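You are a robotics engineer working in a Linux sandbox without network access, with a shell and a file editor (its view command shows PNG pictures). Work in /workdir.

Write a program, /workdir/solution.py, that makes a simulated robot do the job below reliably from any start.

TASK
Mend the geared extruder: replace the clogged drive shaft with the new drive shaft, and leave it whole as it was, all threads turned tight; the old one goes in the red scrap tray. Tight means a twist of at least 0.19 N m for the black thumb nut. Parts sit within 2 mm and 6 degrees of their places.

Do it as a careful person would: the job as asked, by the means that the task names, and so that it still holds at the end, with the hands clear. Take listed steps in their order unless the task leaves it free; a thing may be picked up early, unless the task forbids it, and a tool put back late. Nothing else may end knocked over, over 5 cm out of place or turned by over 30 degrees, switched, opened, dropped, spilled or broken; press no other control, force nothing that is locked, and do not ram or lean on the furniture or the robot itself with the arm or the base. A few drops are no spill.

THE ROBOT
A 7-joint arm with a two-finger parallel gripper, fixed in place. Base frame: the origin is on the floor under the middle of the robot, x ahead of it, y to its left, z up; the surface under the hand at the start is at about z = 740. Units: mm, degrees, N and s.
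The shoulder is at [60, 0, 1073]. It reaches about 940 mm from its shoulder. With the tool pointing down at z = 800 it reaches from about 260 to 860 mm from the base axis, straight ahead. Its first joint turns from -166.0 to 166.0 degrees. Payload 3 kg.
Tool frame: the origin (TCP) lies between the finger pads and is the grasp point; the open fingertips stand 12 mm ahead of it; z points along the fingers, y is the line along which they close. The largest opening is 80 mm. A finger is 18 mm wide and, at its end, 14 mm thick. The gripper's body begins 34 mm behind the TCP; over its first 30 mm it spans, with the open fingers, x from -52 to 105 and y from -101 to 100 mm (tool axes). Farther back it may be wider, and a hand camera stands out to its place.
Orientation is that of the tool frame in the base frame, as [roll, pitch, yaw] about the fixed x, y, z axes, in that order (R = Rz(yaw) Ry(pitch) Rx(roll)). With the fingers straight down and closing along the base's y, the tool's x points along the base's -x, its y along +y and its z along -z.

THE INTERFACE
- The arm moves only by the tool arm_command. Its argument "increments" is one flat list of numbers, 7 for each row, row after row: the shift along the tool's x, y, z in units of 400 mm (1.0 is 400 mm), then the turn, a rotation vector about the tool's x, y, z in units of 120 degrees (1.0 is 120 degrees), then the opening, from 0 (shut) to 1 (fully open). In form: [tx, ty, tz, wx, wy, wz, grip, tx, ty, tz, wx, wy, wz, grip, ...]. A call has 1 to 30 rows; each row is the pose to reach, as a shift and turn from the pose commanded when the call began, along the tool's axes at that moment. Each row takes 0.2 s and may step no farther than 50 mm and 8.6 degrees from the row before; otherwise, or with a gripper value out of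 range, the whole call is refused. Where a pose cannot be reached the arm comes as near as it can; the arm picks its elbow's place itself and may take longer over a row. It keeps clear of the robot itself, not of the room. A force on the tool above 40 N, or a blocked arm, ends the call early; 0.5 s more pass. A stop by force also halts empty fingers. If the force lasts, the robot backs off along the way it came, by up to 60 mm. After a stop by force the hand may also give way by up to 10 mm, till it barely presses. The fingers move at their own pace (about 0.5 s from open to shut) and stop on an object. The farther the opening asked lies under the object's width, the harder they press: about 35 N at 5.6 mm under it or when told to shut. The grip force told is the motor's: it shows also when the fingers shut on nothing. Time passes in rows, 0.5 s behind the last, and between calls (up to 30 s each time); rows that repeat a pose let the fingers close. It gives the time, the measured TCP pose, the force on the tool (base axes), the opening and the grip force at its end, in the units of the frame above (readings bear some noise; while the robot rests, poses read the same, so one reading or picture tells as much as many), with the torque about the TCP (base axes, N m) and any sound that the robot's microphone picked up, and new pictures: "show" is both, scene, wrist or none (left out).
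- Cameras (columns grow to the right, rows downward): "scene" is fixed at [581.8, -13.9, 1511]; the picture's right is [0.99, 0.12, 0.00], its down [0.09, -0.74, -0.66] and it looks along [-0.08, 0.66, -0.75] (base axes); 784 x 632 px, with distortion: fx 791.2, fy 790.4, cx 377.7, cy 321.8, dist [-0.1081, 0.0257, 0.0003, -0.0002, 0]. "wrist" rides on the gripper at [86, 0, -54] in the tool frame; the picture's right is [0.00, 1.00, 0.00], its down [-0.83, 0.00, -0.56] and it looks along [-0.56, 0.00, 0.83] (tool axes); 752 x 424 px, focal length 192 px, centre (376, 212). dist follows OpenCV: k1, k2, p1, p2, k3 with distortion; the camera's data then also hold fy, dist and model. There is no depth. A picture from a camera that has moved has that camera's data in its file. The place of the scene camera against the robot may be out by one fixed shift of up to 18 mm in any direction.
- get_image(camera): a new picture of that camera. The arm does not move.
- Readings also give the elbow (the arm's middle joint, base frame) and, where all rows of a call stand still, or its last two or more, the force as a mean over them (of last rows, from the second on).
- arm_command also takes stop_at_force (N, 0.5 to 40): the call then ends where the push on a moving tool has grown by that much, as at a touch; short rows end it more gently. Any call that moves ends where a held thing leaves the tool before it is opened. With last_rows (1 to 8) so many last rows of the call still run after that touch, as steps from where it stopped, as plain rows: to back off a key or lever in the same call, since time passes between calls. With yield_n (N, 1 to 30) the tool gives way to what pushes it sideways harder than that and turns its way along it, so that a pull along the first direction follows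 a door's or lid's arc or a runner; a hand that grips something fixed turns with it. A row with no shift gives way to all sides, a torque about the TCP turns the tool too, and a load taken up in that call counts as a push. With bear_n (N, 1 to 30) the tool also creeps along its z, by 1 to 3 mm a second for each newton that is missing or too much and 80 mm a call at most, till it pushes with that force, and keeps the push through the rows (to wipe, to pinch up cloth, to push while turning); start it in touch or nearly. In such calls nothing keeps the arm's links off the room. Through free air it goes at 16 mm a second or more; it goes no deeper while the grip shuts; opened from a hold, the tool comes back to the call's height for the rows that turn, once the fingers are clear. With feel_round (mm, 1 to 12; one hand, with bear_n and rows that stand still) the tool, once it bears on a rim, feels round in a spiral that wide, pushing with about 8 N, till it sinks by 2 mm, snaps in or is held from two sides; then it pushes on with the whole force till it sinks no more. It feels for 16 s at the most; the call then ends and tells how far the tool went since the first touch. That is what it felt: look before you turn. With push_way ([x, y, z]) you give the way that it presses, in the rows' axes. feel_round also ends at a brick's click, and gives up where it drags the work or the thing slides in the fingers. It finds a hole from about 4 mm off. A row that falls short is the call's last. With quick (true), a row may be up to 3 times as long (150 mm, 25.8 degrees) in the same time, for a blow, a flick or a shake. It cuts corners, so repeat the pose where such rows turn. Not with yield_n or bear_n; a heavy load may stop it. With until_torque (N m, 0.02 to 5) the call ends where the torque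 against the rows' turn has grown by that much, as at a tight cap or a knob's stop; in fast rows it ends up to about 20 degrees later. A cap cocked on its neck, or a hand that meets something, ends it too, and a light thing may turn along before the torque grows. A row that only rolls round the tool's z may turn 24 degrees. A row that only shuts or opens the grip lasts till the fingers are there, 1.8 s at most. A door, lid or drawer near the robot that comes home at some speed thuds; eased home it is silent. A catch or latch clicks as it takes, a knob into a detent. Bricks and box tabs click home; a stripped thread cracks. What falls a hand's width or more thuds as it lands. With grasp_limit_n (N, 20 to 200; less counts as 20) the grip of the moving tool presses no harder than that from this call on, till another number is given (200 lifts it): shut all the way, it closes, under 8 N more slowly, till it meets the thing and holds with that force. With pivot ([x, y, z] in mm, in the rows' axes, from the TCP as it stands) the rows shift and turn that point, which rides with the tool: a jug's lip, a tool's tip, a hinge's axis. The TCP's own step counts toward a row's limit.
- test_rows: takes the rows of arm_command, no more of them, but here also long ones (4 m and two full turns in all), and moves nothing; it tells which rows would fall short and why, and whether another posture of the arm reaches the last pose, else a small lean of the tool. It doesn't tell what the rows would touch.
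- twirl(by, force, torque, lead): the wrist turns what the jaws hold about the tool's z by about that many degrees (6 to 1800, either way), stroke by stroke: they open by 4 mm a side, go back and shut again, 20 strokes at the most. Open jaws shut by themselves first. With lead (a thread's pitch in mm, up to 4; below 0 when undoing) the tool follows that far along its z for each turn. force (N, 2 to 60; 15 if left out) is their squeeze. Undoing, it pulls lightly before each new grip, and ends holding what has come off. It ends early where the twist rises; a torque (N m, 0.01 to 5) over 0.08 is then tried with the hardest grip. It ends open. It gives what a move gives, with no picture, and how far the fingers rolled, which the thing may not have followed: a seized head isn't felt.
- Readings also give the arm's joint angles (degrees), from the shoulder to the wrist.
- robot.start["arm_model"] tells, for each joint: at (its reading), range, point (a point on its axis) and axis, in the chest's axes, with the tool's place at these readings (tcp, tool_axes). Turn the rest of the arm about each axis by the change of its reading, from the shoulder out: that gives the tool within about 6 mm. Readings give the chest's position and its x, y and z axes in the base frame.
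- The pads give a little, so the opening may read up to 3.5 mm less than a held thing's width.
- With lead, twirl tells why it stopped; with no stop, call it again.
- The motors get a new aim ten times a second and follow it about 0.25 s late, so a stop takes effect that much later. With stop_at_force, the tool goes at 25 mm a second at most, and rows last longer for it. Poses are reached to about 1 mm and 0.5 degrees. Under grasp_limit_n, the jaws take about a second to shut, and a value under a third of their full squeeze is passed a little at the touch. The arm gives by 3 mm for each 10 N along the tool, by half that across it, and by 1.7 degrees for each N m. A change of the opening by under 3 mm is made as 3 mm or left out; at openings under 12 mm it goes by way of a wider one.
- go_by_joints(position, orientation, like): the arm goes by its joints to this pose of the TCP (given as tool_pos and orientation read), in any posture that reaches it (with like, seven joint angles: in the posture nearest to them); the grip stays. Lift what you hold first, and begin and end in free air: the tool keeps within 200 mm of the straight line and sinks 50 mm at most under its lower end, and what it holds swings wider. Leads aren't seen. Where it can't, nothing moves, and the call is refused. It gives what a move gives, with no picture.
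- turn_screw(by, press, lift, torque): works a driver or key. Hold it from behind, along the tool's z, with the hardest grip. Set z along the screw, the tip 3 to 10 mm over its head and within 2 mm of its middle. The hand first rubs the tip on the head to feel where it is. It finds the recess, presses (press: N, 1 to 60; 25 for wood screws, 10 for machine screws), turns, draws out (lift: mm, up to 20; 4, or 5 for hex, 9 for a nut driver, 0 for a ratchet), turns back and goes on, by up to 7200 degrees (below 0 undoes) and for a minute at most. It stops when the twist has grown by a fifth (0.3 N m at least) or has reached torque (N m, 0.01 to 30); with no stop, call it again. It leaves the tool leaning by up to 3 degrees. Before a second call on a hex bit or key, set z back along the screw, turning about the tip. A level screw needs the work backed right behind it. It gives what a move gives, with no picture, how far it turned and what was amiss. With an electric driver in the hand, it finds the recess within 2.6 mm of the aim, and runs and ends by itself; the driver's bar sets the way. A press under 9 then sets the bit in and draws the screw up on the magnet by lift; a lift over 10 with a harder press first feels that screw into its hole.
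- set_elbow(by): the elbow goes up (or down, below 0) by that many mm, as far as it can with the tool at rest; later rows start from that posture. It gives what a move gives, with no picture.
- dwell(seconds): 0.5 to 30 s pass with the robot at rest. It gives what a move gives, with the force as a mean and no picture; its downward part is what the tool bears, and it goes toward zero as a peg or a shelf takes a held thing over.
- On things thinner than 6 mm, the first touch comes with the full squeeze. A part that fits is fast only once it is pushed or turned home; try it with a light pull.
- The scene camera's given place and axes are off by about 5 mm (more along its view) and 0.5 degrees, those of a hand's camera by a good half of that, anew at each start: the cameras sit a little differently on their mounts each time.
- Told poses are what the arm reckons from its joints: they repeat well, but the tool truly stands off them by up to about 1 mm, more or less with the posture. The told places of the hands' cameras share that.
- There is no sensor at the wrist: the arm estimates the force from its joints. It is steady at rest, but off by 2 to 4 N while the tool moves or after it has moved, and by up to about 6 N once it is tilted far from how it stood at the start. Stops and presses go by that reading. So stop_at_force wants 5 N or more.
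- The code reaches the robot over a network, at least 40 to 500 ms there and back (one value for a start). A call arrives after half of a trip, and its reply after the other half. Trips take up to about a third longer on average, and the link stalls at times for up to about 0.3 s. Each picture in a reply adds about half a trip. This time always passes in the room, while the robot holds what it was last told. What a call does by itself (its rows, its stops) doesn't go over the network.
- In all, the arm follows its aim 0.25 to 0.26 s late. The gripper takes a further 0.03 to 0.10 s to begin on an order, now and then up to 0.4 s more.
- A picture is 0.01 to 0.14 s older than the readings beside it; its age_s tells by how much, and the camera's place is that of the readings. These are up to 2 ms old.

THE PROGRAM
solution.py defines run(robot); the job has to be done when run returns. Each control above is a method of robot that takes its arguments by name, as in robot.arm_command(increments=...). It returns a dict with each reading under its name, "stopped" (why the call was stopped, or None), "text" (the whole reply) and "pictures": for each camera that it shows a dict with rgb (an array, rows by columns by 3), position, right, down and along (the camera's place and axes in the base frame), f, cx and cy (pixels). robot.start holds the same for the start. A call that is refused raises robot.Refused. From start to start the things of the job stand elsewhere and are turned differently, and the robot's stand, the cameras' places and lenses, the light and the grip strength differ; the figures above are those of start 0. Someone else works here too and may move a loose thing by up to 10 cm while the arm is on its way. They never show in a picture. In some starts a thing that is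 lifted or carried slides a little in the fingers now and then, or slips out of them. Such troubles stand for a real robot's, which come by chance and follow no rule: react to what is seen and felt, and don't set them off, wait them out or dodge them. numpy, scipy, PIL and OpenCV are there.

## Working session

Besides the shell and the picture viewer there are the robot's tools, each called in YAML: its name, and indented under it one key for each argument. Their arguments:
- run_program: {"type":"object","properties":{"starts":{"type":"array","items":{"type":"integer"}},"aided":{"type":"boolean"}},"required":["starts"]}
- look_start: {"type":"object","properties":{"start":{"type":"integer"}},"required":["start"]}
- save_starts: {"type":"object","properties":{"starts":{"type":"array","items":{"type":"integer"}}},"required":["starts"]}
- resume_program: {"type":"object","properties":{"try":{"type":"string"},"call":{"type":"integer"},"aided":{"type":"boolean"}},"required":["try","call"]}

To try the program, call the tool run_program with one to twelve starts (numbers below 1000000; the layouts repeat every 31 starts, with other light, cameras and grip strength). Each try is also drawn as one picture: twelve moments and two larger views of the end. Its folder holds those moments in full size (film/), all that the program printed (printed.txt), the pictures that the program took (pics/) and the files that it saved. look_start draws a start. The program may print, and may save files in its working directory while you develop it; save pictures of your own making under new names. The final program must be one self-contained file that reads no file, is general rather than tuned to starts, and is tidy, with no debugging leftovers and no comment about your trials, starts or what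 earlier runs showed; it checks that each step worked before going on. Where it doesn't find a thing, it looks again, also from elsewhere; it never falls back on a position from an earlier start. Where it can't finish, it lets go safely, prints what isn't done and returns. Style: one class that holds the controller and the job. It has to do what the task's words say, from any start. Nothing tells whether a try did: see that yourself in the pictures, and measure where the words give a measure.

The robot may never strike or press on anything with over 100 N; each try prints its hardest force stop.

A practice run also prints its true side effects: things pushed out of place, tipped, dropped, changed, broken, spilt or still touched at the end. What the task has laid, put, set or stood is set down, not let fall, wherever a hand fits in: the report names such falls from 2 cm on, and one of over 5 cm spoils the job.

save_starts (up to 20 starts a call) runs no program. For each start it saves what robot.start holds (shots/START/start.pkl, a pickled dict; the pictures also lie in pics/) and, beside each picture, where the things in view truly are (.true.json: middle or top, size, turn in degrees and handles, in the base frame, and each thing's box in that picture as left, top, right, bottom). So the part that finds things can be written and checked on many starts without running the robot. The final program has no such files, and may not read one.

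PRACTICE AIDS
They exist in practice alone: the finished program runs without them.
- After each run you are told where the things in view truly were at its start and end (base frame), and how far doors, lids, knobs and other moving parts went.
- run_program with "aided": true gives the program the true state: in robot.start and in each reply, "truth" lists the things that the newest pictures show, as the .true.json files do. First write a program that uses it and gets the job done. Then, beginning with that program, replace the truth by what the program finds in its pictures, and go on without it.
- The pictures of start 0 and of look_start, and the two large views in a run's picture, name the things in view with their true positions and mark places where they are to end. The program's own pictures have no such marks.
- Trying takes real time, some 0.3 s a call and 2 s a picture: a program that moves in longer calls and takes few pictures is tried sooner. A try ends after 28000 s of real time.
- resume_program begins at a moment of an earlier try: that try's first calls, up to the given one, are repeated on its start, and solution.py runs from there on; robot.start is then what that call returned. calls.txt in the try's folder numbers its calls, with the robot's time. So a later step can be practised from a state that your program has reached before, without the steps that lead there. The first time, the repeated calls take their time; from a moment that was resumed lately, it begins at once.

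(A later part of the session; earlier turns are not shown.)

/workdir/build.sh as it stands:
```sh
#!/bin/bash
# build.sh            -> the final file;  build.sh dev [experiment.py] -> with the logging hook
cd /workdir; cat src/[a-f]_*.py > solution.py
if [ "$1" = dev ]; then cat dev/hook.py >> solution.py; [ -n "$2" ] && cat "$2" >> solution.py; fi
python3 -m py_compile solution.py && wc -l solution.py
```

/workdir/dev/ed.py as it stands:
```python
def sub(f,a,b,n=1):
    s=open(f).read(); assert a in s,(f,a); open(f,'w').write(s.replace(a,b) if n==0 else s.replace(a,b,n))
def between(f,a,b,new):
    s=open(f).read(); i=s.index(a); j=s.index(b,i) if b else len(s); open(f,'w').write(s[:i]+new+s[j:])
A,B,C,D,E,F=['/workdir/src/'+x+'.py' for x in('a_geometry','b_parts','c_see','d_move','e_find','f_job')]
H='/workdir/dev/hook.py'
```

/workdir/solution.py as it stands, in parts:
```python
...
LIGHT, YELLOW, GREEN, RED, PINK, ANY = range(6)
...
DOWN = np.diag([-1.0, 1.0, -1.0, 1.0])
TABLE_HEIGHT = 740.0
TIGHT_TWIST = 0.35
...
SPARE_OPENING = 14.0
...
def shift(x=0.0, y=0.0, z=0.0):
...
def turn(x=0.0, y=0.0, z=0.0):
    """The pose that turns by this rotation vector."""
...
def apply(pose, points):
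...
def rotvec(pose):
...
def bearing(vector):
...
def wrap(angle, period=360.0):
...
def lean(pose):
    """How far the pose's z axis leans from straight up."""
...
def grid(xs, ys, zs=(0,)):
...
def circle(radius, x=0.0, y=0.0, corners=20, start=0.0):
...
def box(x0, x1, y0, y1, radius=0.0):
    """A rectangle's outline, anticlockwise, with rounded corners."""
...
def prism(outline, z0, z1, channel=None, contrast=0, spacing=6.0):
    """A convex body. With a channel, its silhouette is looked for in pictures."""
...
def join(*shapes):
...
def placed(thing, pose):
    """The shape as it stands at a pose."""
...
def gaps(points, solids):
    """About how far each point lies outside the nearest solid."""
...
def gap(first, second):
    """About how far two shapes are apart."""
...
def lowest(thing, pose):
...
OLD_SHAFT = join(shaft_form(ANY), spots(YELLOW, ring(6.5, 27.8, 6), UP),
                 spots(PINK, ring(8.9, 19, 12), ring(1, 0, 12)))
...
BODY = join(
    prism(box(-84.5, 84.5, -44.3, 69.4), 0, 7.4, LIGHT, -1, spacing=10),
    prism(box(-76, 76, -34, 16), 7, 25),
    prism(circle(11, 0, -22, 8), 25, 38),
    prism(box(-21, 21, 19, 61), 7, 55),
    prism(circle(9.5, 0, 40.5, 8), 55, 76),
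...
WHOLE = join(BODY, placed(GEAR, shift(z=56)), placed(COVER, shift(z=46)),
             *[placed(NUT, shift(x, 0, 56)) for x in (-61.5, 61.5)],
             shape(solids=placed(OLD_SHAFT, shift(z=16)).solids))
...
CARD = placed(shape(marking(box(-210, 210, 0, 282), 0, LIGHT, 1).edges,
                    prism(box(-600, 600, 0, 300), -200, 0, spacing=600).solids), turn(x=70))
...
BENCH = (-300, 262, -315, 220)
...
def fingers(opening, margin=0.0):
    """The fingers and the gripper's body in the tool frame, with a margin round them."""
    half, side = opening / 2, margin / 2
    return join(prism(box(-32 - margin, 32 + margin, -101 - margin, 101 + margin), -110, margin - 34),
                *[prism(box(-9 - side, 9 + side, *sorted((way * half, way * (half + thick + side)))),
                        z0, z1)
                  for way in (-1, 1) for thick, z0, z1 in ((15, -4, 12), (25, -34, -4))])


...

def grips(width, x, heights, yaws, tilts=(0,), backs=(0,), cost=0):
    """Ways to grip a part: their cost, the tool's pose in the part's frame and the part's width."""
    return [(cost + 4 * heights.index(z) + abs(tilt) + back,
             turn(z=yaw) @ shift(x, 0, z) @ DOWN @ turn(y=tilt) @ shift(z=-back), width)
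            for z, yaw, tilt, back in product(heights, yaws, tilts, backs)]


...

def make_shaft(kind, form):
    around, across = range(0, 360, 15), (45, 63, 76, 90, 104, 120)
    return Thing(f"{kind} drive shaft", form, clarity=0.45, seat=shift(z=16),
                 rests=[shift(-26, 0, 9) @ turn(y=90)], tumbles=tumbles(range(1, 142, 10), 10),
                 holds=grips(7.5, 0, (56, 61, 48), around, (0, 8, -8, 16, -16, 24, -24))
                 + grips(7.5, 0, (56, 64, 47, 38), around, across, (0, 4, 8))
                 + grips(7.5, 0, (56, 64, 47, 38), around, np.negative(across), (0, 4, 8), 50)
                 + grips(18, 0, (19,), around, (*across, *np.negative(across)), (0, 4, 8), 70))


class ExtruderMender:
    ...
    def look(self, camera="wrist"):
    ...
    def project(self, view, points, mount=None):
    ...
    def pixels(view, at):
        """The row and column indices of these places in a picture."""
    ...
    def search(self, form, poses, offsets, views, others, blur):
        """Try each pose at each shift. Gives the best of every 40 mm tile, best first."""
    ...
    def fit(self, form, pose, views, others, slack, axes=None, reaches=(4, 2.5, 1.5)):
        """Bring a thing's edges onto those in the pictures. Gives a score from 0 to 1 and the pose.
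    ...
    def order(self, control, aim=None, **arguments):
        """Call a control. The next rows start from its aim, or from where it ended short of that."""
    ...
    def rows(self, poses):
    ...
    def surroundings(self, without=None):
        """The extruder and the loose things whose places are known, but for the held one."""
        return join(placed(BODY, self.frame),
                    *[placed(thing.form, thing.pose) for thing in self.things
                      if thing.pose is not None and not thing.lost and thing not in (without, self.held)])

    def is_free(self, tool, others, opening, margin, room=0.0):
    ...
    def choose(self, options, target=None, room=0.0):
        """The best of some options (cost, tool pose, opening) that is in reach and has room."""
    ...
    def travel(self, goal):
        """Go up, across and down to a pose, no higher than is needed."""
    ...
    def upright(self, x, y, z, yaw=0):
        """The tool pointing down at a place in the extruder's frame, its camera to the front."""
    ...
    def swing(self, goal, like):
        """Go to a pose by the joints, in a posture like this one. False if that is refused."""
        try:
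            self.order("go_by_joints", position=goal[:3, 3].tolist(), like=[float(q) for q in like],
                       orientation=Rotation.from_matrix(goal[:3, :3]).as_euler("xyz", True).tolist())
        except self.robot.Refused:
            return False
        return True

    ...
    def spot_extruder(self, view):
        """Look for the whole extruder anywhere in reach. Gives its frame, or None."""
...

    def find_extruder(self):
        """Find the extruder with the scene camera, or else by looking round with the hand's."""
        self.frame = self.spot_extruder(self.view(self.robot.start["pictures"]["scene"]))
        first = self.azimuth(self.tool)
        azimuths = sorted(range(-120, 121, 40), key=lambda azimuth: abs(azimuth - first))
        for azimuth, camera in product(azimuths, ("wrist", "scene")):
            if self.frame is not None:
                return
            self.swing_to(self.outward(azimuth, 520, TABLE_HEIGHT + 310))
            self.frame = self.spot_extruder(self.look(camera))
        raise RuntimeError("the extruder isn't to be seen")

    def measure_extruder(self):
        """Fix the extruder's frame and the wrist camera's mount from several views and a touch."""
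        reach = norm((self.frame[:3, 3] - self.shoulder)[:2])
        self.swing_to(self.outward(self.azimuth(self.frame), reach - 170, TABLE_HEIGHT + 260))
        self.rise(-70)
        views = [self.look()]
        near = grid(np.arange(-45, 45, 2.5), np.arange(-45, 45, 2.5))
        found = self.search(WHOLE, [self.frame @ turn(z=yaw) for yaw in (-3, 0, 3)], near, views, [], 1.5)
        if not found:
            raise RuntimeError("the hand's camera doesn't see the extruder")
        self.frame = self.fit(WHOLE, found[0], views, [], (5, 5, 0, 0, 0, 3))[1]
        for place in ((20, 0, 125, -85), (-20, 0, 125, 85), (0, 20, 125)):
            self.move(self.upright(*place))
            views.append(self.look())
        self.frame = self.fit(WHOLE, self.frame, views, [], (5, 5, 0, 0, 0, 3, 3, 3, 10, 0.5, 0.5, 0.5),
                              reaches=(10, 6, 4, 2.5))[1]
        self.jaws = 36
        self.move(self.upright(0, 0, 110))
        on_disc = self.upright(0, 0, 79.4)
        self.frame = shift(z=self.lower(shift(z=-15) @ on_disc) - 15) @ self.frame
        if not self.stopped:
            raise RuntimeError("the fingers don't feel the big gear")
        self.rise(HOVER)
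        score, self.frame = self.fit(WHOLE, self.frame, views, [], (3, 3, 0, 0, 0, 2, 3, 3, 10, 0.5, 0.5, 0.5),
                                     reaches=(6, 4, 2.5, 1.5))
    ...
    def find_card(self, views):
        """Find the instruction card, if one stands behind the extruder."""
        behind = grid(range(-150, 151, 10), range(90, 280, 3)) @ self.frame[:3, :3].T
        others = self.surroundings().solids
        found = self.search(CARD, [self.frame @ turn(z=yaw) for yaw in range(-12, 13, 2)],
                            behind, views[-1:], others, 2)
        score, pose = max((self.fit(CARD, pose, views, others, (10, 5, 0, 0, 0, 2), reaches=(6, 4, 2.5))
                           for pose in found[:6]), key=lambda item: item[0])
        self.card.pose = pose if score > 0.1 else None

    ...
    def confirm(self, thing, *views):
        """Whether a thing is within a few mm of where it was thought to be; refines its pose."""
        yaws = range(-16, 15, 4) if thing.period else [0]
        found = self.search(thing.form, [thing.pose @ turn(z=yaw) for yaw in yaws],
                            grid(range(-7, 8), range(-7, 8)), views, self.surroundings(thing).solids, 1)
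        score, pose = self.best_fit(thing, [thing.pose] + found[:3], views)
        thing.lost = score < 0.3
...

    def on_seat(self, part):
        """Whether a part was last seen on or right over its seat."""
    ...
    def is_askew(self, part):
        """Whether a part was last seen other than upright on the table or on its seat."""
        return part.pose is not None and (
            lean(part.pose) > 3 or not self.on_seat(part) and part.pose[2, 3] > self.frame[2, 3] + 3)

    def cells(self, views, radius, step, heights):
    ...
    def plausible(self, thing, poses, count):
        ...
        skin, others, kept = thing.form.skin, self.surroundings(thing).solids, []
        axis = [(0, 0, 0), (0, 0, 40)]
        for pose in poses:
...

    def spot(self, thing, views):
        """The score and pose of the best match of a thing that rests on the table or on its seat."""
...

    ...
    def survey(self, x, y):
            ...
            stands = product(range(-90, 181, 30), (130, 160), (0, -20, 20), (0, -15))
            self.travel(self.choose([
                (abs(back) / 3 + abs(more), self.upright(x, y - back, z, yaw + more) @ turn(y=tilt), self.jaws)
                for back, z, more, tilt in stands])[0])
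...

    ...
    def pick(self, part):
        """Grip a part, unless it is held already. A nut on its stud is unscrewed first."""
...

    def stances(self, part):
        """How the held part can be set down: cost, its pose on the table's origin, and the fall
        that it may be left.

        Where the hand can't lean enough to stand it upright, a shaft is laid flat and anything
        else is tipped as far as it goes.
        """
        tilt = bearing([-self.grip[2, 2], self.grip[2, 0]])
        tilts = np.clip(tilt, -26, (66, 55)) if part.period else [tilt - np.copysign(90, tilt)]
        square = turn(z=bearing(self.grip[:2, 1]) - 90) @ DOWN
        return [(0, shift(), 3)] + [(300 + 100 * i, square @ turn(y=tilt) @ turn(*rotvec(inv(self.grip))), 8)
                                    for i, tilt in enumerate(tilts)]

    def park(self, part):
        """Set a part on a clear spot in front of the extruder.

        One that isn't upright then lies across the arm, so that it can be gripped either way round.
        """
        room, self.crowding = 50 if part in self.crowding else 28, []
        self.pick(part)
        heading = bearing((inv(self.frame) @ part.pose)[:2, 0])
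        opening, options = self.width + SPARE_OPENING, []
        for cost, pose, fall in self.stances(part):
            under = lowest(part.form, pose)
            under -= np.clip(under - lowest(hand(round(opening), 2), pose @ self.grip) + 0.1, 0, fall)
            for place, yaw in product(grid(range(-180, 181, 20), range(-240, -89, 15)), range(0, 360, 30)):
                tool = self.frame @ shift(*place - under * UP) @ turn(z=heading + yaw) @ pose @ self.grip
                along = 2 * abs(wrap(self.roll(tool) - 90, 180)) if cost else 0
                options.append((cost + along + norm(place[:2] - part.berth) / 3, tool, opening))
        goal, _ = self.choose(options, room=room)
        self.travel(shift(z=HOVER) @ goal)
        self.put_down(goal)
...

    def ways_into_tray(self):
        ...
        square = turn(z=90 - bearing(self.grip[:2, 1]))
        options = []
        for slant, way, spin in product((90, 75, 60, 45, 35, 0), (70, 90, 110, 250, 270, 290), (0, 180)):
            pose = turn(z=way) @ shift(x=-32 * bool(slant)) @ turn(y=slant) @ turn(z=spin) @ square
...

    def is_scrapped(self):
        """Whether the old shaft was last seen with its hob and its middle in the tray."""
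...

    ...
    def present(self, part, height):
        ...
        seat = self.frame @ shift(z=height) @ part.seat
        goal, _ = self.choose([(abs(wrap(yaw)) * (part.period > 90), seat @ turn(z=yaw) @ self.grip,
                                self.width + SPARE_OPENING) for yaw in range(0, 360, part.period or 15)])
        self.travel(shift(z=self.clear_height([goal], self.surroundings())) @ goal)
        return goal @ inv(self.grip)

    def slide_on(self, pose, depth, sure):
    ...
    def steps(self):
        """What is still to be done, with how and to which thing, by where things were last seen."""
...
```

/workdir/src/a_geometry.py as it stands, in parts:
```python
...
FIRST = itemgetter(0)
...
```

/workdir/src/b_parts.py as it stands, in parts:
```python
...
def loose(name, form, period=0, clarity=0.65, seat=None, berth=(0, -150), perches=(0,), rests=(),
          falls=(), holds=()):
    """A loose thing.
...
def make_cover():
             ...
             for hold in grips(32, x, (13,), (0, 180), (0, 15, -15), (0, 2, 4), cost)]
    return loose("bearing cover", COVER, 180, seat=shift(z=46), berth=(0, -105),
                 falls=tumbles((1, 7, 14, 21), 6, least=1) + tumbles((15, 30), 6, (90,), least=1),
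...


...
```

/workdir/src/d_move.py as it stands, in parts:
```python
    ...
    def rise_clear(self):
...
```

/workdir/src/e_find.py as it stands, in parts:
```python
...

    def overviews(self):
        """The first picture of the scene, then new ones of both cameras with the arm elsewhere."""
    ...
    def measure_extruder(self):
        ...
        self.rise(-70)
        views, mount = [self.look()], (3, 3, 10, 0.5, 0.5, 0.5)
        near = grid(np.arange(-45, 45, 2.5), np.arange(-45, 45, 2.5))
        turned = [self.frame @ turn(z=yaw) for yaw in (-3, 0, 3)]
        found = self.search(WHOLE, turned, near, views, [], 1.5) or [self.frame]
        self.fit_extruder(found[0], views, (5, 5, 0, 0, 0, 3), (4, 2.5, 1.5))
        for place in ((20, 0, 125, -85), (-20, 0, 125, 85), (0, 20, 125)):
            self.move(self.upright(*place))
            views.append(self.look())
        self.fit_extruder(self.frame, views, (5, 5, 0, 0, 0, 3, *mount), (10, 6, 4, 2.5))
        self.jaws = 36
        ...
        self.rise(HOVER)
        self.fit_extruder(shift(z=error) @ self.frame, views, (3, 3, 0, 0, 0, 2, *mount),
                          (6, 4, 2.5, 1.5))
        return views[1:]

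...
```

```bash
cd /workdir/dev; python3 - <<'EOF'
from ed import *
sub(E,'''views, [], 1.5) or [self.frame]
        self.fit_extruder(found[0], views, (5, 5, 0, 0, 0, 3), (4, 2.5, 1.5))
''','''views, [], 1.5)
        if not found:
            raise InterruptedError("the hand's camera doesn't see the extruder")
        self.frame = self.fit(WHOLE, found[0], views, [], (5, 5, 0, 0, 0, 3))[1]
''')
between(E,'''    def find_extruder(self):''','''    def measure_extruder''','''    def find_extruder(self):
        """Look for the extruder until a closer look bears a sighting out. Gives the close views."""
        for view in self.overviews():
            self.frame, self.mount = self.spot_extruder(view), np.zeros(6)
            if self.frame is not None:
                try:
                    return self.measure_extruder()
                except InterruptedError as mishap:
                    print(f"Mishap: {mishap}.")
                    self.rise_clear()
        raise RuntimeError("the extruder isn't to be seen")

    def fit_extruder(self, views, reaches):
        """Fit the extruder's frame and the wrist camera's mount together."""
        slack = (4, 4, 0, 0, 0, 2, 3, 3, 10, 0.5, 0.5, 0.5)
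        score, self.frame = self.fit(WHOLE, self.frame, views, [], slack, reaches=reaches)
        if score < 0.33:
            raise InterruptedError("the pictures of the extruder don't agree")

''')
sub(E,'''"""Fix the extruder's frame and the wrist camera's mount from several views and a touch.

        Gives the views from close by.
        """''','''"""Fix the extruder's frame from several views and a touch. Gives the close views."""''')
sub(E,"views, mount = [self.look()], (3, 3, 10, 0.5, 0.5, 0.5)","views = [self.look()]")
sub(E,"self.fit_extruder(self.frame, views, (5, 5, 0, 0, 0, 3, *mount), (10, 6, 4, 2.5))","self.fit_extruder(views, (10, 6, 4, 2.5))")
sub(E,'''        self.fit_extruder(shift(z=error) @ self.frame, views, (3, 3, 0, 0, 0, 2, *mount),
                          (6, 4, 2.5, 1.5))
''','''        self.frame = shift(z=error) @ self.frame
        self.fit_extruder(views, (6, 4, 2.5, 1.5))
''')
EOF
cd ..; ./build.sh; awk 'length>100{c++} END{print c" lines over 100"}' solution.py; awk 'length>100{print FILENAME":"FNR": "$0}' src/*.py | sed 's/src\///; s/_[a-z]*.py//'; python3 -m pyflakes solution.py 2>&1 | head
```

```text
1308 solution.py
39 lines over 100
b:84:     return join(prism(box(-32 - margin, 32 + margin, -101 - margin, 101 + margin), -110, margin - 34),
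b:85:                 *[prism(box(-9 - side, 9 + side, *sorted((way * half, way * (half + thick + side)))),
b:94:                 prism(box(-52 - margin, 105 + margin, -24 - margin, 24 + margin), -110, margin - 45),
b:139:     return loose(f"{side} thumb nut", NUT, 30, clarity=0.55, seat=shift(x, 0, 56), berth=(2.4 * x, -110),
b:151:                  holds=[(cost + 2 * abs(roll), shift(z=5) @ turn(x=roll) @ shift(z=-5) @ pose, width)
c:81:         rise = np.einsum("...i,...i", view.slopes[blur][(*self.pixels(view, at), channels)], normals)
c:85:         """For each shift of a pose, whether two pictures (or the only one) have its colour there."""
c:93:             shows = (view.colours[(*self.pixels(view, at), channels)] > least) != (channels == LIGHT)
c:120:         Gives the points in the thing's frame, their normals, where they are seen, weights and channels.
c:133:         best = (agree * np.sqrt(rise[1:-1]) * np.exp(-0.5 * (steps[2:-2, None] / reach) ** 2)).argmax(0)
c:136:         off = steps[best + 2] + np.clip(0.25 * (a - c) / np.minimum(a - 2 * b + c, -1e-6), -0.5, 0.5)
c:157:             return np.concatenate([((self.project(view, apply(moved, points), fitted) - seen) * normals).sum(1)
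d:7:         self.tool[:3, :3] = Rotation.from_euler("xyz", reply["orientation"], degrees=True).as_matrix()
d:18:         """Call a control. The next rows start from its aim, or from where it ended short of that."""
d:106:                       if thing.pose is not None and not thing.lost and thing not in (without, self.held)])
d:113:         return not (self.held and room) or gap(placed(self.held.form, tool @ inv(self.grip)), others) > room
d:174:                        orientation=Rotation.from_matrix(goal[:3, :3]).as_euler("xyz", True).tolist())
e:15:         score, pose = max((self.fit(BODY, way, [view], placed(WHOLE, way).solids, (1, 1, 0, 0, 0, 0.5))
e:17:         return shift(*pose[:2, 3], TABLE_HEIGHT) @ turn(z=bearing(pose[:2, 0])) if score > 0.3 else None
e:89:         score, pose = max((self.fit(CARD, pose, views, others, (10, 5, 0, 0, 0, 2), reaches=(6, 4, 2.5))
e:102:             score, pose = self.fit(thing.form, pose, views, others, slack, middle, (6, 4, 2.5, 1.5)[give < 1:])
e:112:                             grid(range(-7, 8), range(-7, 8)), views, self.surroundings(thing).solids, 1)
e:127:             lean(part.pose) > 3 or not self.on_seat(part) and part.pose[2, 3] > self.frame[2, 3] + 3)
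e:131:         cells = apply(self.frame, grid(np.arange(*BENCH[:2], step), np.arange(*BENCH[2:], step), heights))
e:135:         """The first so many distinct poses at which a thing isn't sunk in the table or in another."""
e:141:                     and all(norm(apply(pose - other, axis)) > 9 or thing.period > 30 for other in kept)):
e:146:         """The score and pose of the best match of a thing that rests on the table or on its seat."""
e:177:                 (abs(back) / 3 + abs(more), self.upright(x, y - back, z, yaw + more) @ turn(y=tilt), self.jaws)
e:218:         turned = [self.tool @ turn(y=pitch) @ inv(self.grip) @ turn(z=yaw) for pitch in range(-24, 25, 4)
f:110:         return [(0, shift(), 3)] + [(300 + 100 * i, square @ turn(y=tilt) @ turn(*rotvec(inv(self.grip))), 8)
f:124:             under -= np.clip(under - lowest(hand(round(opening), 2), pose @ self.grip) + 0.1, 0, fall)
f:125:             for place, yaw in product(grid(range(-180, 181, 20), range(-240, -89, 15)), range(0, 360, 30)):
f:126:                 tool = self.frame @ shift(*place - under * UP) @ turn(z=heading + yaw) @ pose @ self.grip
f:139:         for slant, way, spin in product((90, 75, 60, 45, 35, 0), (70, 90, 110, 250, 270, 290), (0, 180)):
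f:144:                 options.append((90 - slant + abs(wrap(way - 90, 180)) / 4, tool, self.width + SPARE_OPENING))
f:165:                                 self.width + SPARE_OPENING) for yaw in range(0, 360, part.period or 15)])
f:246:         self.order("arm_command", poses[-1], increments=self.rows(poses), until_torque=2 * TIGHT_TWIST)
f:253:         """Run a nut down its stud, then wrench it until even the hardest grip leaves it standing."""
f:269:         astray = self.crowding + [part for part in missing if part is self.held or self.is_askew(part)]
python3.13: No module named pyflakes
```

```bash
cd /workdir/dev; python3 - <<'EOF'
from ed import *
between(B,'''    half, side = opening / 2''','''def grips(''','''    inner, side = opening / 2, margin / 2
    body = prism(box(-32 - margin, 32 + margin, -101 - margin, 101 + margin), -110, margin - 34)
    jaws = [prism(box(-9 - side, 9 + side, inner, inner + thick + side), z0, z1)
            for thick, z0, z1 in ((15, -4, 12), (25, -34, -4))]
    return join(body, *jaws, *[placed(jaw, turn(z=180)) for jaw in jaws])


@cache
def hand(opening, margin):
    """The fingers, the body, the camera and the wrist."""
    camera = prism(box(-52 - margin, 105 + margin, -24 - margin, 24 + margin), -110, margin - 45)
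    wrist = prism(circle(55 + margin, corners=8), -260, -110, spacing=25)
    return join(fingers(opening, margin), camera, wrist)


''')
sub(B,'''seat=shift(x, 0, 56), berth=(2.4 * x, -110),
                 perches=(0, 6), falls''','''seat=shift(x, 0, 56),
                 berth=(2.4 * x, -110), perches=(0, 6),
                 falls''')
sub(B,'''    return loose("bearing cover"''','''    rolled = [(cost + 2 * abs(roll), shift(z=5) @ turn(x=roll) @ shift(z=-5) @ pose, width)
              for cost, pose, width in holds for roll in (0, 12, -12, 24, -24)]
    return loose("bearing cover"''')
between(B,'''                 holds=[(cost + 2''','''\n\ndef make_shaft''','''                 holds=rolled)\n''')
sub(C,'''        rise = np.einsum("...i,...i", view.slopes[blur][(*self.pixels(view, at), channels)], normals)
''','''        slopes = view.slopes[blur][(*self.pixels(view, at), channels)]
        rise = np.einsum("...i,...i", slopes, normals)
''')
sub(C,"whether two pictures (or the only one) have its colour there.","whether two pictures (or the only one) show its colours.")
sub(C,'''            shows = (view.colours[(*self.pixels(view, at), channels)] > least) != (channels == LIGHT)
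            shows &= ((at > 0) & (at < view.size)).all(-1)
''','''            strong = view.colours[(*self.pixels(view, at), channels)] > least
            shows = (strong != (channels == LIGHT)) & ((at > 0) & (at < view.size)).all(-1)
''')
sub(C,"Gives the points in the thing's frame, their normals, where they are seen, weights and channels.","Gives the points in the thing's frame, their normals, where they are seen, their weights\n        and their channels.")
sub(C,'''        best = (agree * np.sqrt(rise[1:-1]) * np.exp(-0.5 * (steps[2:-2, None] / reach) ** 2)).argmax(0)
        each = np.arange(len(points))
''','''        nearness = np.exp(-0.5 * (steps[2:-2, None] / reach) ** 2)
        best, each = (agree * np.sqrt(rise[1:-1]) * nearness).argmax(0), np.arange(len(points))
''')
sub(C,'''        off = steps[best + 2] + np.clip(0.25 * (a - c) / np.minimum(a - 2 * b + c, -1e-6), -0.5, 0.5)
        seen = expected + off[:, None] * normals
''','''        peak = np.clip(0.25 * (a - c) / np.minimum(a - 2 * b + c, -1e-6), -0.5, 0.5)
        seen = expected + (steps[best + 2] + peak)[:, None] * normals
''')
sub(C,'''np.concatenate([((self.project(view, apply(moved, points), fitted) - seen) * normals).sum(1)
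                                   for view,''','''np.concatenate([
                ((self.project(view, apply(moved, points), fitted) - seen) * normals).sum(1)
                for view,''')
sub(D,'''        self.tool[:3, :3] = Rotation.from_euler("xyz", reply["orientation"], degrees=True).as_matrix()
''','''        attitude = Rotation.from_euler("xyz", reply["orientation"], degrees=True)
        self.tool[:3, :3] = attitude.as_matrix()
''')
sub(D,"The next rows start from its aim, or from where it ended short of that.","The next rows start from its aim, or from where it stopped short.")
sub(D,'''        return join(placed(BODY, self.frame),
                    *[placed(thing.form, thing.pose) for thing in self.things
                      if thing.pose is not None and not thing.lost and thing not in (without, self.held)])
''','''        known = [thing for thing in self.things if thing.pose is not None and not thing.lost]
        return join(placed(BODY, self.frame), *[placed(thing.form, thing.pose) for thing in known
                                                if thing not in (without, self.held)])
''')
sub(D,'''        return not (self.held and room) or gap(placed(self.held.form, tool @ inv(self.grip)), others) > room
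''','''        if self.held and room:
            return gap(placed(self.held.form, tool @ inv(self.grip)), others) > room
        return True
''')
between(D,'''        try:
            self.order("go_by_joints"''','''        except self.robot.Refused''','''        angles = Rotation.from_matrix(goal[:3, :3]).as_euler("xyz", degrees=True)
        try:
            self.order("go_by_joints", position=goal[:3, 3].tolist(), orientation=angles.tolist(),
                       like=[float(angle) for angle in like])
''')
between(E,'''        score, pose = max((self.fit(BODY''','''    def overviews''','''        fits = [self.fit(BODY, way, [view], placed(WHOLE, way).solids, (1, 1, 0, 0, 0, 0.5))
                for way in (pose, pose @ turn(z=180))]
        score, pose = max(fits, key=FIRST)
        if score < 0.3:
            return None
        return shift(*pose[:2, 3], TABLE_HEIGHT) @ turn(z=bearing(pose[:2, 0]))

''')
between(E,'''        score, pose = max((self.fit(CARD''','''        self.card.pose =''','''        fits = [self.fit(CARD, pose, views, others, (10, 5, 0, 0, 0, 2), reaches=(6, 4, 2.5))
                for pose in found[:6]]
        score, pose = max(fits, key=FIRST)
''')
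sub(E,'''            score, pose = self.fit(thing.form, pose, views, others, slack, middle, (6, 4, 2.5, 1.5)[give < 1:])
''','''            reaches = (6, 4, 2.5, 1.5) if give > 1 else (4, 2.5, 1.5)
            score, pose = self.fit(thing.form, pose, views, others, slack, middle, reaches)
''')
sub(E,'''        found = self.search(thing.form, [thing.pose @ turn(z=yaw) for yaw in yaws],
                            grid(range(-7, 8), range(-7, 8)), views, self.surroundings(thing).solids, 1)
''','''        poses, near = [thing.pose @ turn(z=yaw) for yaw in yaws], grid(range(-7, 8), range(-7, 8))
        found = self.search(thing.form, poses, near, views, self.surroundings(thing).solids, 1)
''')
sub(E,'''        return part.pose is not None and (
            lean(part.pose) > 3 or not self.on_seat(part) and part.pose[2, 3] > self.frame[2, 3] + 3)
''','''        if part.pose is None:
            return False
        raised = part.pose[2, 3] > self.frame[2, 3] + 3
        return lean(part.pose) > 3 or (raised and not self.on_seat(part))
''')
sub(E,'''        cells = apply(self.frame, grid(np.arange(*BENCH[:2], step), np.arange(*BENCH[2:], step), heights))
''','''        xs, ys = np.arange(*BENCH[:2], step), np.arange(*BENCH[2:], step)
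        cells = apply(self.frame, grid(xs, ys, heights))
''')
sub(E,"The first so many distinct poses at which a thing isn't sunk in the table or in another.","The first so many distinct poses at which a thing isn't sunk in anything.")
between(E,'''        axis = [(0, 0, 0), (0, 0, 40)]''','''    def spot(self''','''        core, axis = (skin + skin.mean(0)) / 2, [(0, 0, 0), (0, 0, 40)]
        for pose in poses:
            if len(kept) == count:
                break
            repeats = any(norm(apply(pose - other, axis)) <= 9 for other in kept)
            if ((thing.period > 30 or not repeats)
                    and lowest(thing.form, pose) > self.frame[2, 3] - 7
                    and np.quantile(gaps(apply(pose, core), others), 0.2) > 0):
                kept.append(pose)
        return kept

''')
sub(E,"The score and pose of the best match of a thing that rests on the table or on its seat.","The score and pose of the best match of a thing at rest on the table or on its seat.")
between(E,'''            self.travel(self.choose([
''','''            views.append(self.look())
        return views

    def seek''','''            goal, _ = self.choose([
                (abs(back) / 3 + abs(more), self.upright(x, y - back, z, yaw + more) @ turn(y=tilt),
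                 self.jaws) for back, z, more, tilt in stands])
            self.travel(goal)
''')
sub(E,''' @ turn(z=yaw) for pitch in range(-24, 25, 4)
                  for yaw''',''' @ turn(z=yaw)
                  for pitch in range(-24, 25, 4)
                  for yaw''')
between(F,'''    def stances(self, part):''','''        goal, _ = self.choose(options, room=room)''','''    def stances(self, part):
        """How the held part can be set down: a cost and its pose over the table.

        Where the hand can't lean enough to stand it upright, a shaft is laid flat and anything
        else is tipped as far as it goes. A few mm of fall keep the hand off the table.
        """
        tilt = bearing([-self.grip[2, 2], self.grip[2, 0]])
        tilts = np.clip(tilt, -26, (66, 55)) if part.period else [tilt - np.copysign(90, tilt)]
        square, back = turn(z=bearing(self.grip[:2, 1]) - 90) @ DOWN, turn(*-rotvec(self.grip))
        tipped = [(300 + 100 * i, square @ turn(y=tilt) @ back, 8) for i, tilt in enumerate(tilts)]
        mine = hand(round(self.width + SPARE_OPENING), 2)
        for cost, pose, fall in [(0, shift(), 3), *tipped]:
            under = lowest(part.form, pose)
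            lift = np.clip(under - lowest(mine, pose @ self.grip) + 0.1, 0, fall)
            yield cost, shift(z=lift - under) @ pose

    def park(self, part):
        """Set a part on a clear spot in front of the extruder.

        One that isn't upright then lies across the arm, so that it can be gripped either way round.
        """
        room, self.crowding = 50 if part in self.crowding else 28, []
        self.pick(part)
        heading = bearing((inv(self.frame) @ part.pose)[:2, 0])
        places, options = grid(range(-180, 181, 20), range(-240, -89, 15)), []
        for (cost, pose), place, yaw in product(self.stances(part), places, range(0, 360, 30)):
            tool = self.frame @ shift(*place) @ turn(z=heading + yaw) @ pose @ self.grip
            along = 2 * abs(wrap(self.roll(tool) - 90, 180)) if cost else 0
            cost += along + norm(place[:2] - part.berth) / 3
            options.append((cost, tool, self.width + SPARE_OPENING))
''')
between(F,'''        options = []
        for slant, way, spin''','''    def is_scrapped''','''        slants, ways, options = (90, 75, 60, 45, 35, 0), (70, 90, 110, 250, 270, 290), []
        for slant, way, spin in product(slants, ways, (0, 180)):
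            pose = turn(z=way) @ shift(x=-32 * bool(slant)) @ turn(y=slant) @ turn(z=spin) @ square
            tool = self.tray.pose @ shift(z=4 - lowest(OLD_SHAFT, pose)) @ pose @ self.grip
            if lean(tool @ DOWN) < 47:
                cost = 90 - slant + abs(wrap(way - 90, 180)) / 4
                options.append((cost, tool, self.width + SPARE_OPENING))
        return options

''')
between(F,'''        goal, _ = self.choose([(abs(wrap(yaw))''','''        self.travel(shift(z=self.clear_height''','''        goal, _ = self.choose([
            (abs(wrap(yaw)) * (part.period > 90), seat @ turn(z=yaw) @ self.grip,
             self.width + SPARE_OPENING) for yaw in range(0, 360, part.period or 15)])
''')
sub(F,"increments=self.rows(poses), until_torque=2 * TIGHT_TWIST)","increments=self.rows(poses),\n                   until_torque=2 * TIGHT_TWIST)")
sub(F,"then wrench it until even the hardest grip leaves it standing.","then wrench it until the hardest grip turns it no more.")
sub(F,"astray = self.crowding + [part for part in missing if part is self.held or self.is_askew(part)]","astray = self.crowding + [part for part in missing\n                                  if part is self.held or self.is_askew(part)]")
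EOF
cd ..; ./build.sh; awk 'length>100{print FILENAME":"FNR": "$0}' src/*.py | sed 's/src\///; s/_[a-z]*.py//'
python3 - <<'EOF'
import ast,re
s=open('/workdir/solution.py').read(); t=ast.parse(s)
names=[n.name for n in ast.walk(t) if isinstance(n,ast.FunctionDef)]+[x.id for n in t.body if isinstance(n,ast.Assign) for y in n.targets for x in ast.walk(y) if isinstance(x,ast.Name)]+[a.asname or a.name for n in t.body if isinstance(n,(ast.Import,ast.ImportFrom)) for a in n.names]
print([n for n in names if len(re.findall(r'\b'+n+r'\b',s))<2])
EOF
./build.sh dev
```

```text
1334 solution.py
['__init__']
1396 solution.py
```

run_program:
  starts: [70,71,72,73,74,75]
  aided: true

```text
start 70: the program ran to its end; ended at 1075 s after 242 calls; force stops 0; side effects: none; picture: runs/051_start70/film.png
truly, at the start (base frame, mm): idler bearing middle [100.0, 668.0, 775.0], turned 0.0 degrees; new drive shaft middle [177.0, 781.0, 775.0], turned -68.0 degrees; green bearing cover middle [100.0, 690.0, 791.0], turned 0.0 degrees; small white gear middle [100.0, 731.0, 807.0], turned 90.0 degrees; big white gear middle [100.0, 690.0, 808.0], turned 0.0 degrees; black thumb nut middle [38.0, 690.0, 803.0], turned 0.0 degrees; black thumb nut middle [162.0, 690.0, 803.0], turned 0.0 degrees; clogged drive shaft middle [100.0, 690.0, 790.0], turned 0.0 degrees; red scrap tray top [305.0, 705.0, 744.0], turned 0.0 degrees; brown pizza box right front ear middle [534.0, 504.0, 741.0], turned to -0.0 degrees (shut 90.0, open 0.0)
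truly, at the end (base frame, mm): idler bearing middle [100.0, 668.0, 775.0], turned 0.0 degrees; new drive shaft middle [101.0, 690.0, 790.0], turned -61.0 degrees; green bearing cover middle [100.0, 690.0, 791.0], turned -1.0 degrees; small white gear middle [100.0, 731.0, 807.0], turned 90.0 degrees; big white gear middle [101.0, 690.0, 808.0], turned 0.0 degrees; black thumb nut middle [38.0, 690.0, 803.0], turned 142.0 degrees; black thumb nut middle [162.0, 690.0, 803.0], turned 170.0 degrees; clogged drive shaft middle [304.0, 694.0, 753.0], turned -1.0 degrees; red scrap tray top [305.0, 705.0, 744.0], turned 0.0 degrees; orange shaft holder middle [-70.0, 705.0, 747.0], turned 0.0 degrees; leaflet middle [139.0, 949.0, 873.0], turned 9.0 degrees; red scrap tray middle [305.0, 705.0, 754.0], turned 0.0 degrees; narrow terminal block middle [-226.0, 690.0, 754.0], turned 0.0 degrees; wide terminal block middle [-260.0, 690.0, 754.0], turned 0.0 degrees; white thumb nut middle [-245.0, 785.0, 747.0], turned 0.0 degrees; white plug holder middle [-280.0, 690.0, 745.0], turned 0.0 degrees
truly, parts that move: brown pizza box right front ear turns from 90 (shut) to 0 (open) degrees: -0 at the start, -0 to -0 on the way, -0 at the end; brown pizza box inner wall turns from 90 (shut) to 0 (open) degrees: 0 at the start, 0 to 0 on the way, 0 at the end; brown pizza box wall top turns from 90 (shut) to 0 (open) degrees: -0 at the start, -0 to -0 on the way, -0 at the end; brown pizza box left front ear turns from 90 (shut) to 0 (open) degrees: -0 at the start, -0 to -0 on the way, -0 at the end; brown pizza box front wall turns from 90 (shut) to 0 (open) degrees: -0 at the start, -0 to -0 on the way, -0 at the end
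The extruder is mended.
t 1074.6 calls 242 cpu 56

start 71: the program ran to its end; ended at 1135 s after 283 calls; force stops 0; side effects: none; picture: runs/051_start71/film.png
truly, at the start (base frame, mm): idler bearing middle [100.0, 668.0, 775.0], turned 0.0 degrees; new drive shaft middle [-118.0, 764.0, 775.0], turned -94.0 degrees; green bearing cover middle [100.0, 690.0, 791.0], turned 0.0 degrees; small white gear middle [100.0, 731.0, 807.0], turned 90.0 degrees; big white gear middle [100.0, 690.0, 808.0], turned 0.0 degrees; black thumb nut middle [38.0, 690.0, 803.0], turned 0.0 degrees; black thumb nut middle [162.0, 690.0, 803.0], turned 0.0 degrees; clogged drive shaft middle [100.0, 690.0, 790.0], turned 0.0 degrees; red scrap tray top [305.0, 705.0, 744.0], turned 0.0 degrees; narrow terminal block middle [-226.0, 690.0, 754.0], turned 0.0 degrees; orange shaft holder middle [-70.0, 705.0, 747.0], turned 0.0 degrees; wide terminal block middle [-260.0, 690.0, 754.0], turned 0.0 degrees
truly, at the end (base frame, mm): idler bearing middle [100.0, 668.0, 775.0], turned 0.0 degrees; new drive shaft middle [100.0, 690.0, 790.0], turned -122.0 degrees; green bearing cover middle [100.0, 690.0, 791.0], turned 0.0 degrees; small white gear middle [100.0, 731.0, 807.0], turned 90.0 degrees; big white gear middle [100.0, 690.0, 808.0], turned 0.0 degrees; black thumb nut middle [38.0, 690.0, 803.0], turned 111.0 degrees; black thumb nut middle [162.0, 690.0, 803.0], turned 141.0 degrees; clogged drive shaft middle [305.0, 702.0, 753.0], turned 0.0 degrees; red scrap tray top [306.0, 706.0, 744.0], turned 0.0 degrees; orange shaft holder middle [-70.0, 705.0, 747.0], turned 0.0 degrees; red scrap tray middle [306.0, 706.0, 754.0], turned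 0.0 degrees; leaflet middle [-3.0, 981.0, 873.0], turned -5.0 degrees; narrow terminal block middle [-226.0, 690.0, 754.0], turned 0.0 degrees; wide terminal block middle [-260.0, 690.0, 754.0], turned 0.0 degrees; white thumb nut middle [-245.0, 785.0, 747.0], turned 0.0 degrees; white plug holder middle [-280.0, 690.0, 745.0], turned 0.0 degrees
truly, parts that move: brown pizza box inner wall turns from 90 (shut) to 0 (open) degrees: 0 at the start, 0 to 0 on the way, 0 at the end; brown pizza box wall top turns from 90 (shut) to 0 (open) degrees: -0 at the start, -0 to -0 on the way, -0 at the end; brown pizza box left front ear turns from 90 (shut) to 0 (open) degrees: -0 at the start, -0 to -0 on the way, -0 at the end; brown pizza box front wall turns from 90 (shut) to 0 (open) degrees: -0 at the start, -0 to -0 on the way, -0 at the end; brown pizza box right front ear turns from 90 (shut) to 0 (open) degrees: -0 at the start, -0 to -0 on the way, -0 at the end; brown pizza box left side turns from 90 (shut) to 0 (open) degrees: 0 at the start, 0 to 0 on the way, 0 at the end
Mishap: the bearing cover slipped out of the fingers.
Mishap: the left thumb nut isn't where it was last seen.
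The extruder is mended.
t 1134.9 calls 283 cpu 64

start 72: the program ran to its end; ended at 1196 s after 262 calls; force stops 0; side effects: none; picture: runs/051_start72/film.png
truly, at the start (base frame, mm): idler bearing middle [508.0, 578.0, 775.0], turned -45.0 degrees; new drive shaft middle [361.0, 603.0, 775.0], turned -103.0 degrees; green bearing cover middle [523.0, 594.0, 791.0], turned -45.0 degrees; small white gear middle [552.0, 623.0, 807.0], turned 45.0 degrees; big white gear middle [523.0, 594.0, 808.0], turned -45.0 degrees; black thumb nut middle [479.0, 638.0, 803.0], turned -45.0 degrees; black thumb nut middle [567.0, 550.0, 803.0], turned -45.0 degrees; clogged drive shaft middle [523.0, 594.0, 790.0], turned -45.0 degrees; red scrap tray top [679.0, 460.0, 744.0], turned -45.0 degrees
truly, at the end (base frame, mm): idler bearing middle [508.0, 578.0, 775.0], turned -45.0 degrees; new drive shaft middle [523.0, 594.0, 790.0], turned -111.0 degrees; green bearing cover middle [523.0, 594.0, 791.0], turned -44.0 degrees; small white gear middle [552.0, 623.0, 807.0], turned 89.0 degrees; big white gear middle [523.0, 594.0, 808.0], turned -56.0 degrees; black thumb nut middle [479.0, 638.0, 803.0], turned -146.0 degrees; black thumb nut middle [567.0, 550.0, 803.0], turned 97.0 degrees; clogged drive shaft middle [678.0, 456.0, 753.0], turned -45.0 degrees; red scrap tray top [679.0, 460.0, 744.0], turned -45.0 degrees; orange shaft holder middle [414.0, 725.0, 747.0], turned -45.0 degrees; leaflet middle [717.0, 760.0, 873.0], turned -39.0 degrees; red scrap tray middle [679.0, 460.0, 754.0], turned -45.0 degrees; narrow terminal block middle [293.0, 824.0, 754.0], turned -45.0 degrees; wide terminal block middle [269.0,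 849.0, 754.0], turned -45.0 degrees; white thumb nut middle [346.0, 905.0, 747.0], turned -45.0 degrees; white plug holder middle [255.0, 863.0, 745.0], turned -45.0 degrees
truly, parts that move: brown pizza box inner wall turns from 90 (shut) to 0 (open) degrees: 0 at the start, 0 to 0 on the way, 0 at the end; brown pizza box wall top turns from 90 (shut) to 0 (open) degrees: -0 at the start, -0 to -0 on the way, -0 at the end; brown pizza box left front ear turns from 90 (shut) to 0 (open) degrees: -0 at the start, -0 to -0 on the way, -0 at the end; brown pizza box front wall turns from 90 (shut) to 0 (open) degrees: -0 at the start, -0 to -0 on the way, -0 at the end; brown pizza box left side turns from 90 (shut) to 0 (open) degrees: 0 at the start, 0 to 0 on the way, 0 at the end; brown pizza box right front ear turns from 90 (shut) to 0 (open) degrees: -0 at the start, -0 to -0 on the way, -0 at the end
Mishap: the left thumb nut isn't where it was last seen.
The extruder is mended.
t 1195.7 calls 262 cpu 90

start 73: the program ran to its end; ended at 1110 s after 250 calls; force stops 0; side effects: none; picture: runs/051_start73/film.png
truly, at the start (base frame, mm): idler bearing middle [0.0, 668.0, 775.0], turned 0.0 degrees; new drive shaft middle [26.0, 523.0, 775.0], turned 91.0 degrees; green bearing cover middle [0.0, 690.0, 791.0], turned 0.0 degrees; small white gear middle [0.0, 731.0, 807.0], turned 90.0 degrees; big white gear middle [0.0, 690.0, 808.0], turned 0.0 degrees; black thumb nut middle [-62.0, 690.0, 803.0], turned 0.0 degrees; black thumb nut middle [62.0, 690.0, 803.0], turned 0.0 degrees; clogged drive shaft middle [0.0, 690.0, 790.0], turned 0.0 degrees; red scrap tray top [205.0, 705.0, 744.0], turned 0.0 degrees;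 red scrap tray middle [205.0, 705.0, 754.0], turned 0.0 degrees
truly, at the end (base frame, mm): idler bearing middle [0.0, 668.0, 775.0], turned 0.0 degrees; new drive shaft middle [0.0, 690.0, 790.0], turned 62.0 degrees; green bearing cover middle [0.0, 691.0, 791.0], turned 0.0 degrees; small white gear middle [1.0, 731.0, 807.0], turned 74.0 degrees; big white gear middle [0.0, 690.0, 808.0], turned 2.0 degrees; black thumb nut middle [-62.0, 690.0, 803.0], turned 141.0 degrees; black thumb nut middle [62.0, 690.0, 803.0], turned 169.0 degrees; clogged drive shaft middle [205.0, 704.0, 753.0], turned 0.0 degrees; red scrap tray top [205.0, 705.0, 744.0], turned 0.0 degrees; orange shaft holder middle [-170.0, 705.0, 747.0], turned 0.0 degrees; red scrap tray middle [205.0, 705.0, 754.0], turned 0.0 degrees; leaflet middle [-94.0, 975.0, 873.0], turned 5.0 degrees; narrow terminal block middle [-326.0, 690.0, 754.0], turned 0.0 degrees; wide terminal block middle [-360.0, 690.0, 754.0], turned 0.0 degrees; white thumb nut middle [-345.0, 785.0, 747.0], turned 0.0 degrees; white plug holder middle [-380.0, 690.0, 745.0], turned 0.0 degrees
truly, parts that move: brown pizza box inner wall turns from 90 (shut) to 0 (open) degrees: 0 at the start, 0 to 0 on the way, 0 at the end; brown pizza box wall top turns from 90 (shut) to 0 (open) degrees: -0 at the start, -0 to -0 on the way, -0 at the end; brown pizza box left front ear turns from 90 (shut) to 0 (open) degrees: -0 at the start, -0 to -0 on the way, -0 at the end; brown pizza box front wall turns from 90 (shut) to 0 (open) degrees: -0 at the start, -0 to -0 on the way, -0 at the end; brown pizza box right front ear turns from 90 (shut) to 0 (open) degrees: -0 at the start, -0 to -0 on the way, -0 at the end
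The extruder is mended.
t 1110.3 calls 250 cpu 56

start 74: the program ran to its end; ended at 1150 s after 253 calls; force stops 0; side effects: none; picture: runs/051_start74/film.png
truly, at the start (base frame, mm): idler bearing middle [508.0, 437.0, 775.0], turned -45.0 degrees; new drive shaft middle [542.0, 635.0, 775.0], turned -129.0 degrees; green bearing cover middle [523.0, 453.0, 791.0], turned -45.0 degrees; small white gear middle [552.0, 481.0, 807.0], turned 45.0 degrees; big white gear middle [523.0, 453.0, 808.0], turned -45.0 degrees; black thumb nut middle [479.0, 496.0, 803.0], turned -45.0 degrees; black thumb nut middle [567.0, 409.0, 803.0], turned -45.0 degrees; clogged drive shaft middle [523.0, 453.0, 790.0], turned -45.0 degrees; red scrap tray top [605.0, 549.0, 744.0], turned -146.0 degrees
truly, at the end (base frame, mm): idler bearing middle [508.0, 437.0, 775.0], turned -45.0 degrees; new drive shaft middle [524.0, 453.0, 790.0], turned -164.0 degrees; green bearing cover middle [524.0, 452.0, 791.0], turned -45.0 degrees; small white gear middle [552.0, 481.0, 807.0], turned 45.0 degrees; big white gear middle [524.0, 453.0, 808.0], turned -45.0 degrees; black thumb nut middle [479.0, 496.0, 803.0], turned 65.0 degrees; black thumb nut middle [567.0, 409.0, 803.0], turned 122.0 degrees; clogged drive shaft middle [605.0, 549.0, 753.0], turned 55.0 degrees; red scrap tray top [605.0, 550.0, 744.0], turned -145.0 degrees; red scrap tray middle [605.0, 550.0, 754.0], turned -145.0 degrees; orange shaft holder middle [414.0, 583.0, 747.0], turned -45.0 degrees; leaflet middle [694.0, 713.0, 873.0], turned -48.0 degrees; narrow terminal block middle [293.0, 683.0, 754.0], turned -45.0 degrees; wide terminal block middle [269.0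, 707.0, 754.0], turned -45.0 degrees; white thumb nut middle [346.0, 764.0, 747.0], turned -45.0 degrees; white plug holder middle [255.0, 721.0, 745.0], turned -45.0 degrees
truly, parts that move: brown pizza box inner wall turns from 90 (shut) to 0 (open) degrees: 0 at the start, 0 to 0 on the way, 0 at the end; brown pizza box wall top turns from 90 (shut) to 0 (open) degrees: -0 at the start, -0 to -0 on the way, -0 at the end; brown pizza box left front ear turns from 90 (shut) to 0 (open) degrees: -0 at the start, -0 to -0 on the way, -0 at the end; brown pizza box front wall turns from 90 (shut) to 0 (open) degrees: -0 at the start, -0 to -0 on the way, -0 at the end; brown pizza box right front ear turns from 90 (shut) to 0 (open) degrees: -0 at the start, -0 to -0 on the way, -0 at the end
The extruder is mended.
t 1149.5 calls 253 cpu 60

start 75: the program ran to its end; ended at 1089 s after 243 calls; force stops 0; side effects: none; picture: runs/051_start75/film.png
truly, at the start (base frame, mm): idler bearing middle [50.0, 618.0, 775.0], turned 0.0 degrees; new drive shaft middle [56.0, 803.0, 775.0], turned 23.0 degrees; green bearing cover middle [50.0, 640.0, 791.0], turned 0.0 degrees; small white gear middle [50.0, 681.0, 807.0], turned 90.0 degrees; big white gear middle [50.0, 640.0, 808.0], turned 0.0 degrees; black thumb nut middle [-12.0, 640.0, 803.0], turned 0.0 degrees; black thumb nut middle [112.0, 640.0, 803.0], turned 0.0 degrees; clogged drive shaft middle [50.0, 640.0, 790.0], turned 0.0 degrees; red scrap tray top [255.0, 655.0, 744.0], turned 0.0 degrees; red scrap tray middle [255.0, 655.0, 754.0], turned 0.0 degrees; brown pizza box inner wall middle [430.0, 560.0, 741.0], turned to 0.0 degrees (shut 90.0, open 0.0);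 brown pizza box right front ear middle [484.0, 454.0, 741.0], turned to -0.0 degrees (shut 90.0, open 0.0); brown pizza box wall top middle [457.0, 560.0, 741.0], turned to -0.0 degrees (shut 90.0, open 0.0)
truly, at the end (base frame, mm): idler bearing middle [50.0, 618.0, 775.0], turned 0.0 degrees; new drive shaft middle [50.0, 640.0, 790.0], turned 59.0 degrees; green bearing cover middle [50.0, 641.0, 791.0], turned 0.0 degrees; small white gear middle [50.0, 681.0, 807.0], turned 90.0 degrees; big white gear middle [50.0, 641.0, 808.0], turned 0.0 degrees; black thumb nut middle [-12.0, 640.0, 803.0], turned 111.0 degrees; black thumb nut middle [112.0, 640.0, 803.0], turned 170.0 degrees; clogged drive shaft middle [254.0, 647.0, 753.0], turned -1.0 degrees; red scrap tray top [255.0, 655.0, 744.0], turned 0.0 degrees; orange shaft holder middle [-120.0, 655.0, 747.0], turned 0.0 degrees; red scrap tray middle [255.0, 655.0, 754.0], turned 0.0 degrees; leaflet middle [19.0, 945.0, 873.0], turned -4.0 degrees; narrow terminal block middle [-276.0, 640.0, 754.0], turned 0.0 degrees; wide terminal block middle [-310.0, 640.0, 754.0], turned 0.0 degrees; white thumb nut middle [-295.0, 735.0, 747.0], turned 0.0 degrees; white plug holder middle [-330.0, 640.0, 745.0], turned 0.0 degrees
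truly, parts that move: brown pizza box inner wall turns from 90 (shut) to 0 (open) degrees: 0 at the start, 0 to 0 on the way, 0 at the end; brown pizza box right front ear turns from 90 (shut) to 0 (open) degrees: -0 at the start, -0 to -0 on the way, -0 at the end; brown pizza box wall top turns from 90 (shut) to 0 (open) degrees: -0 at the start, -0 to -0 on the way, -0 at the end; brown pizza box left front ear turns from 90 (shut) to 0 (open) degrees: -0 at the start, -0 to -0 on the way, -0 at the end; brown pizza box front wall turns from 90 (shut) to 0 (open) degrees: -0 at the start, -0 to -0 on the way, -0 at the end
The extruder is mended.
t 1088.8 calls 243 cpu 56
```

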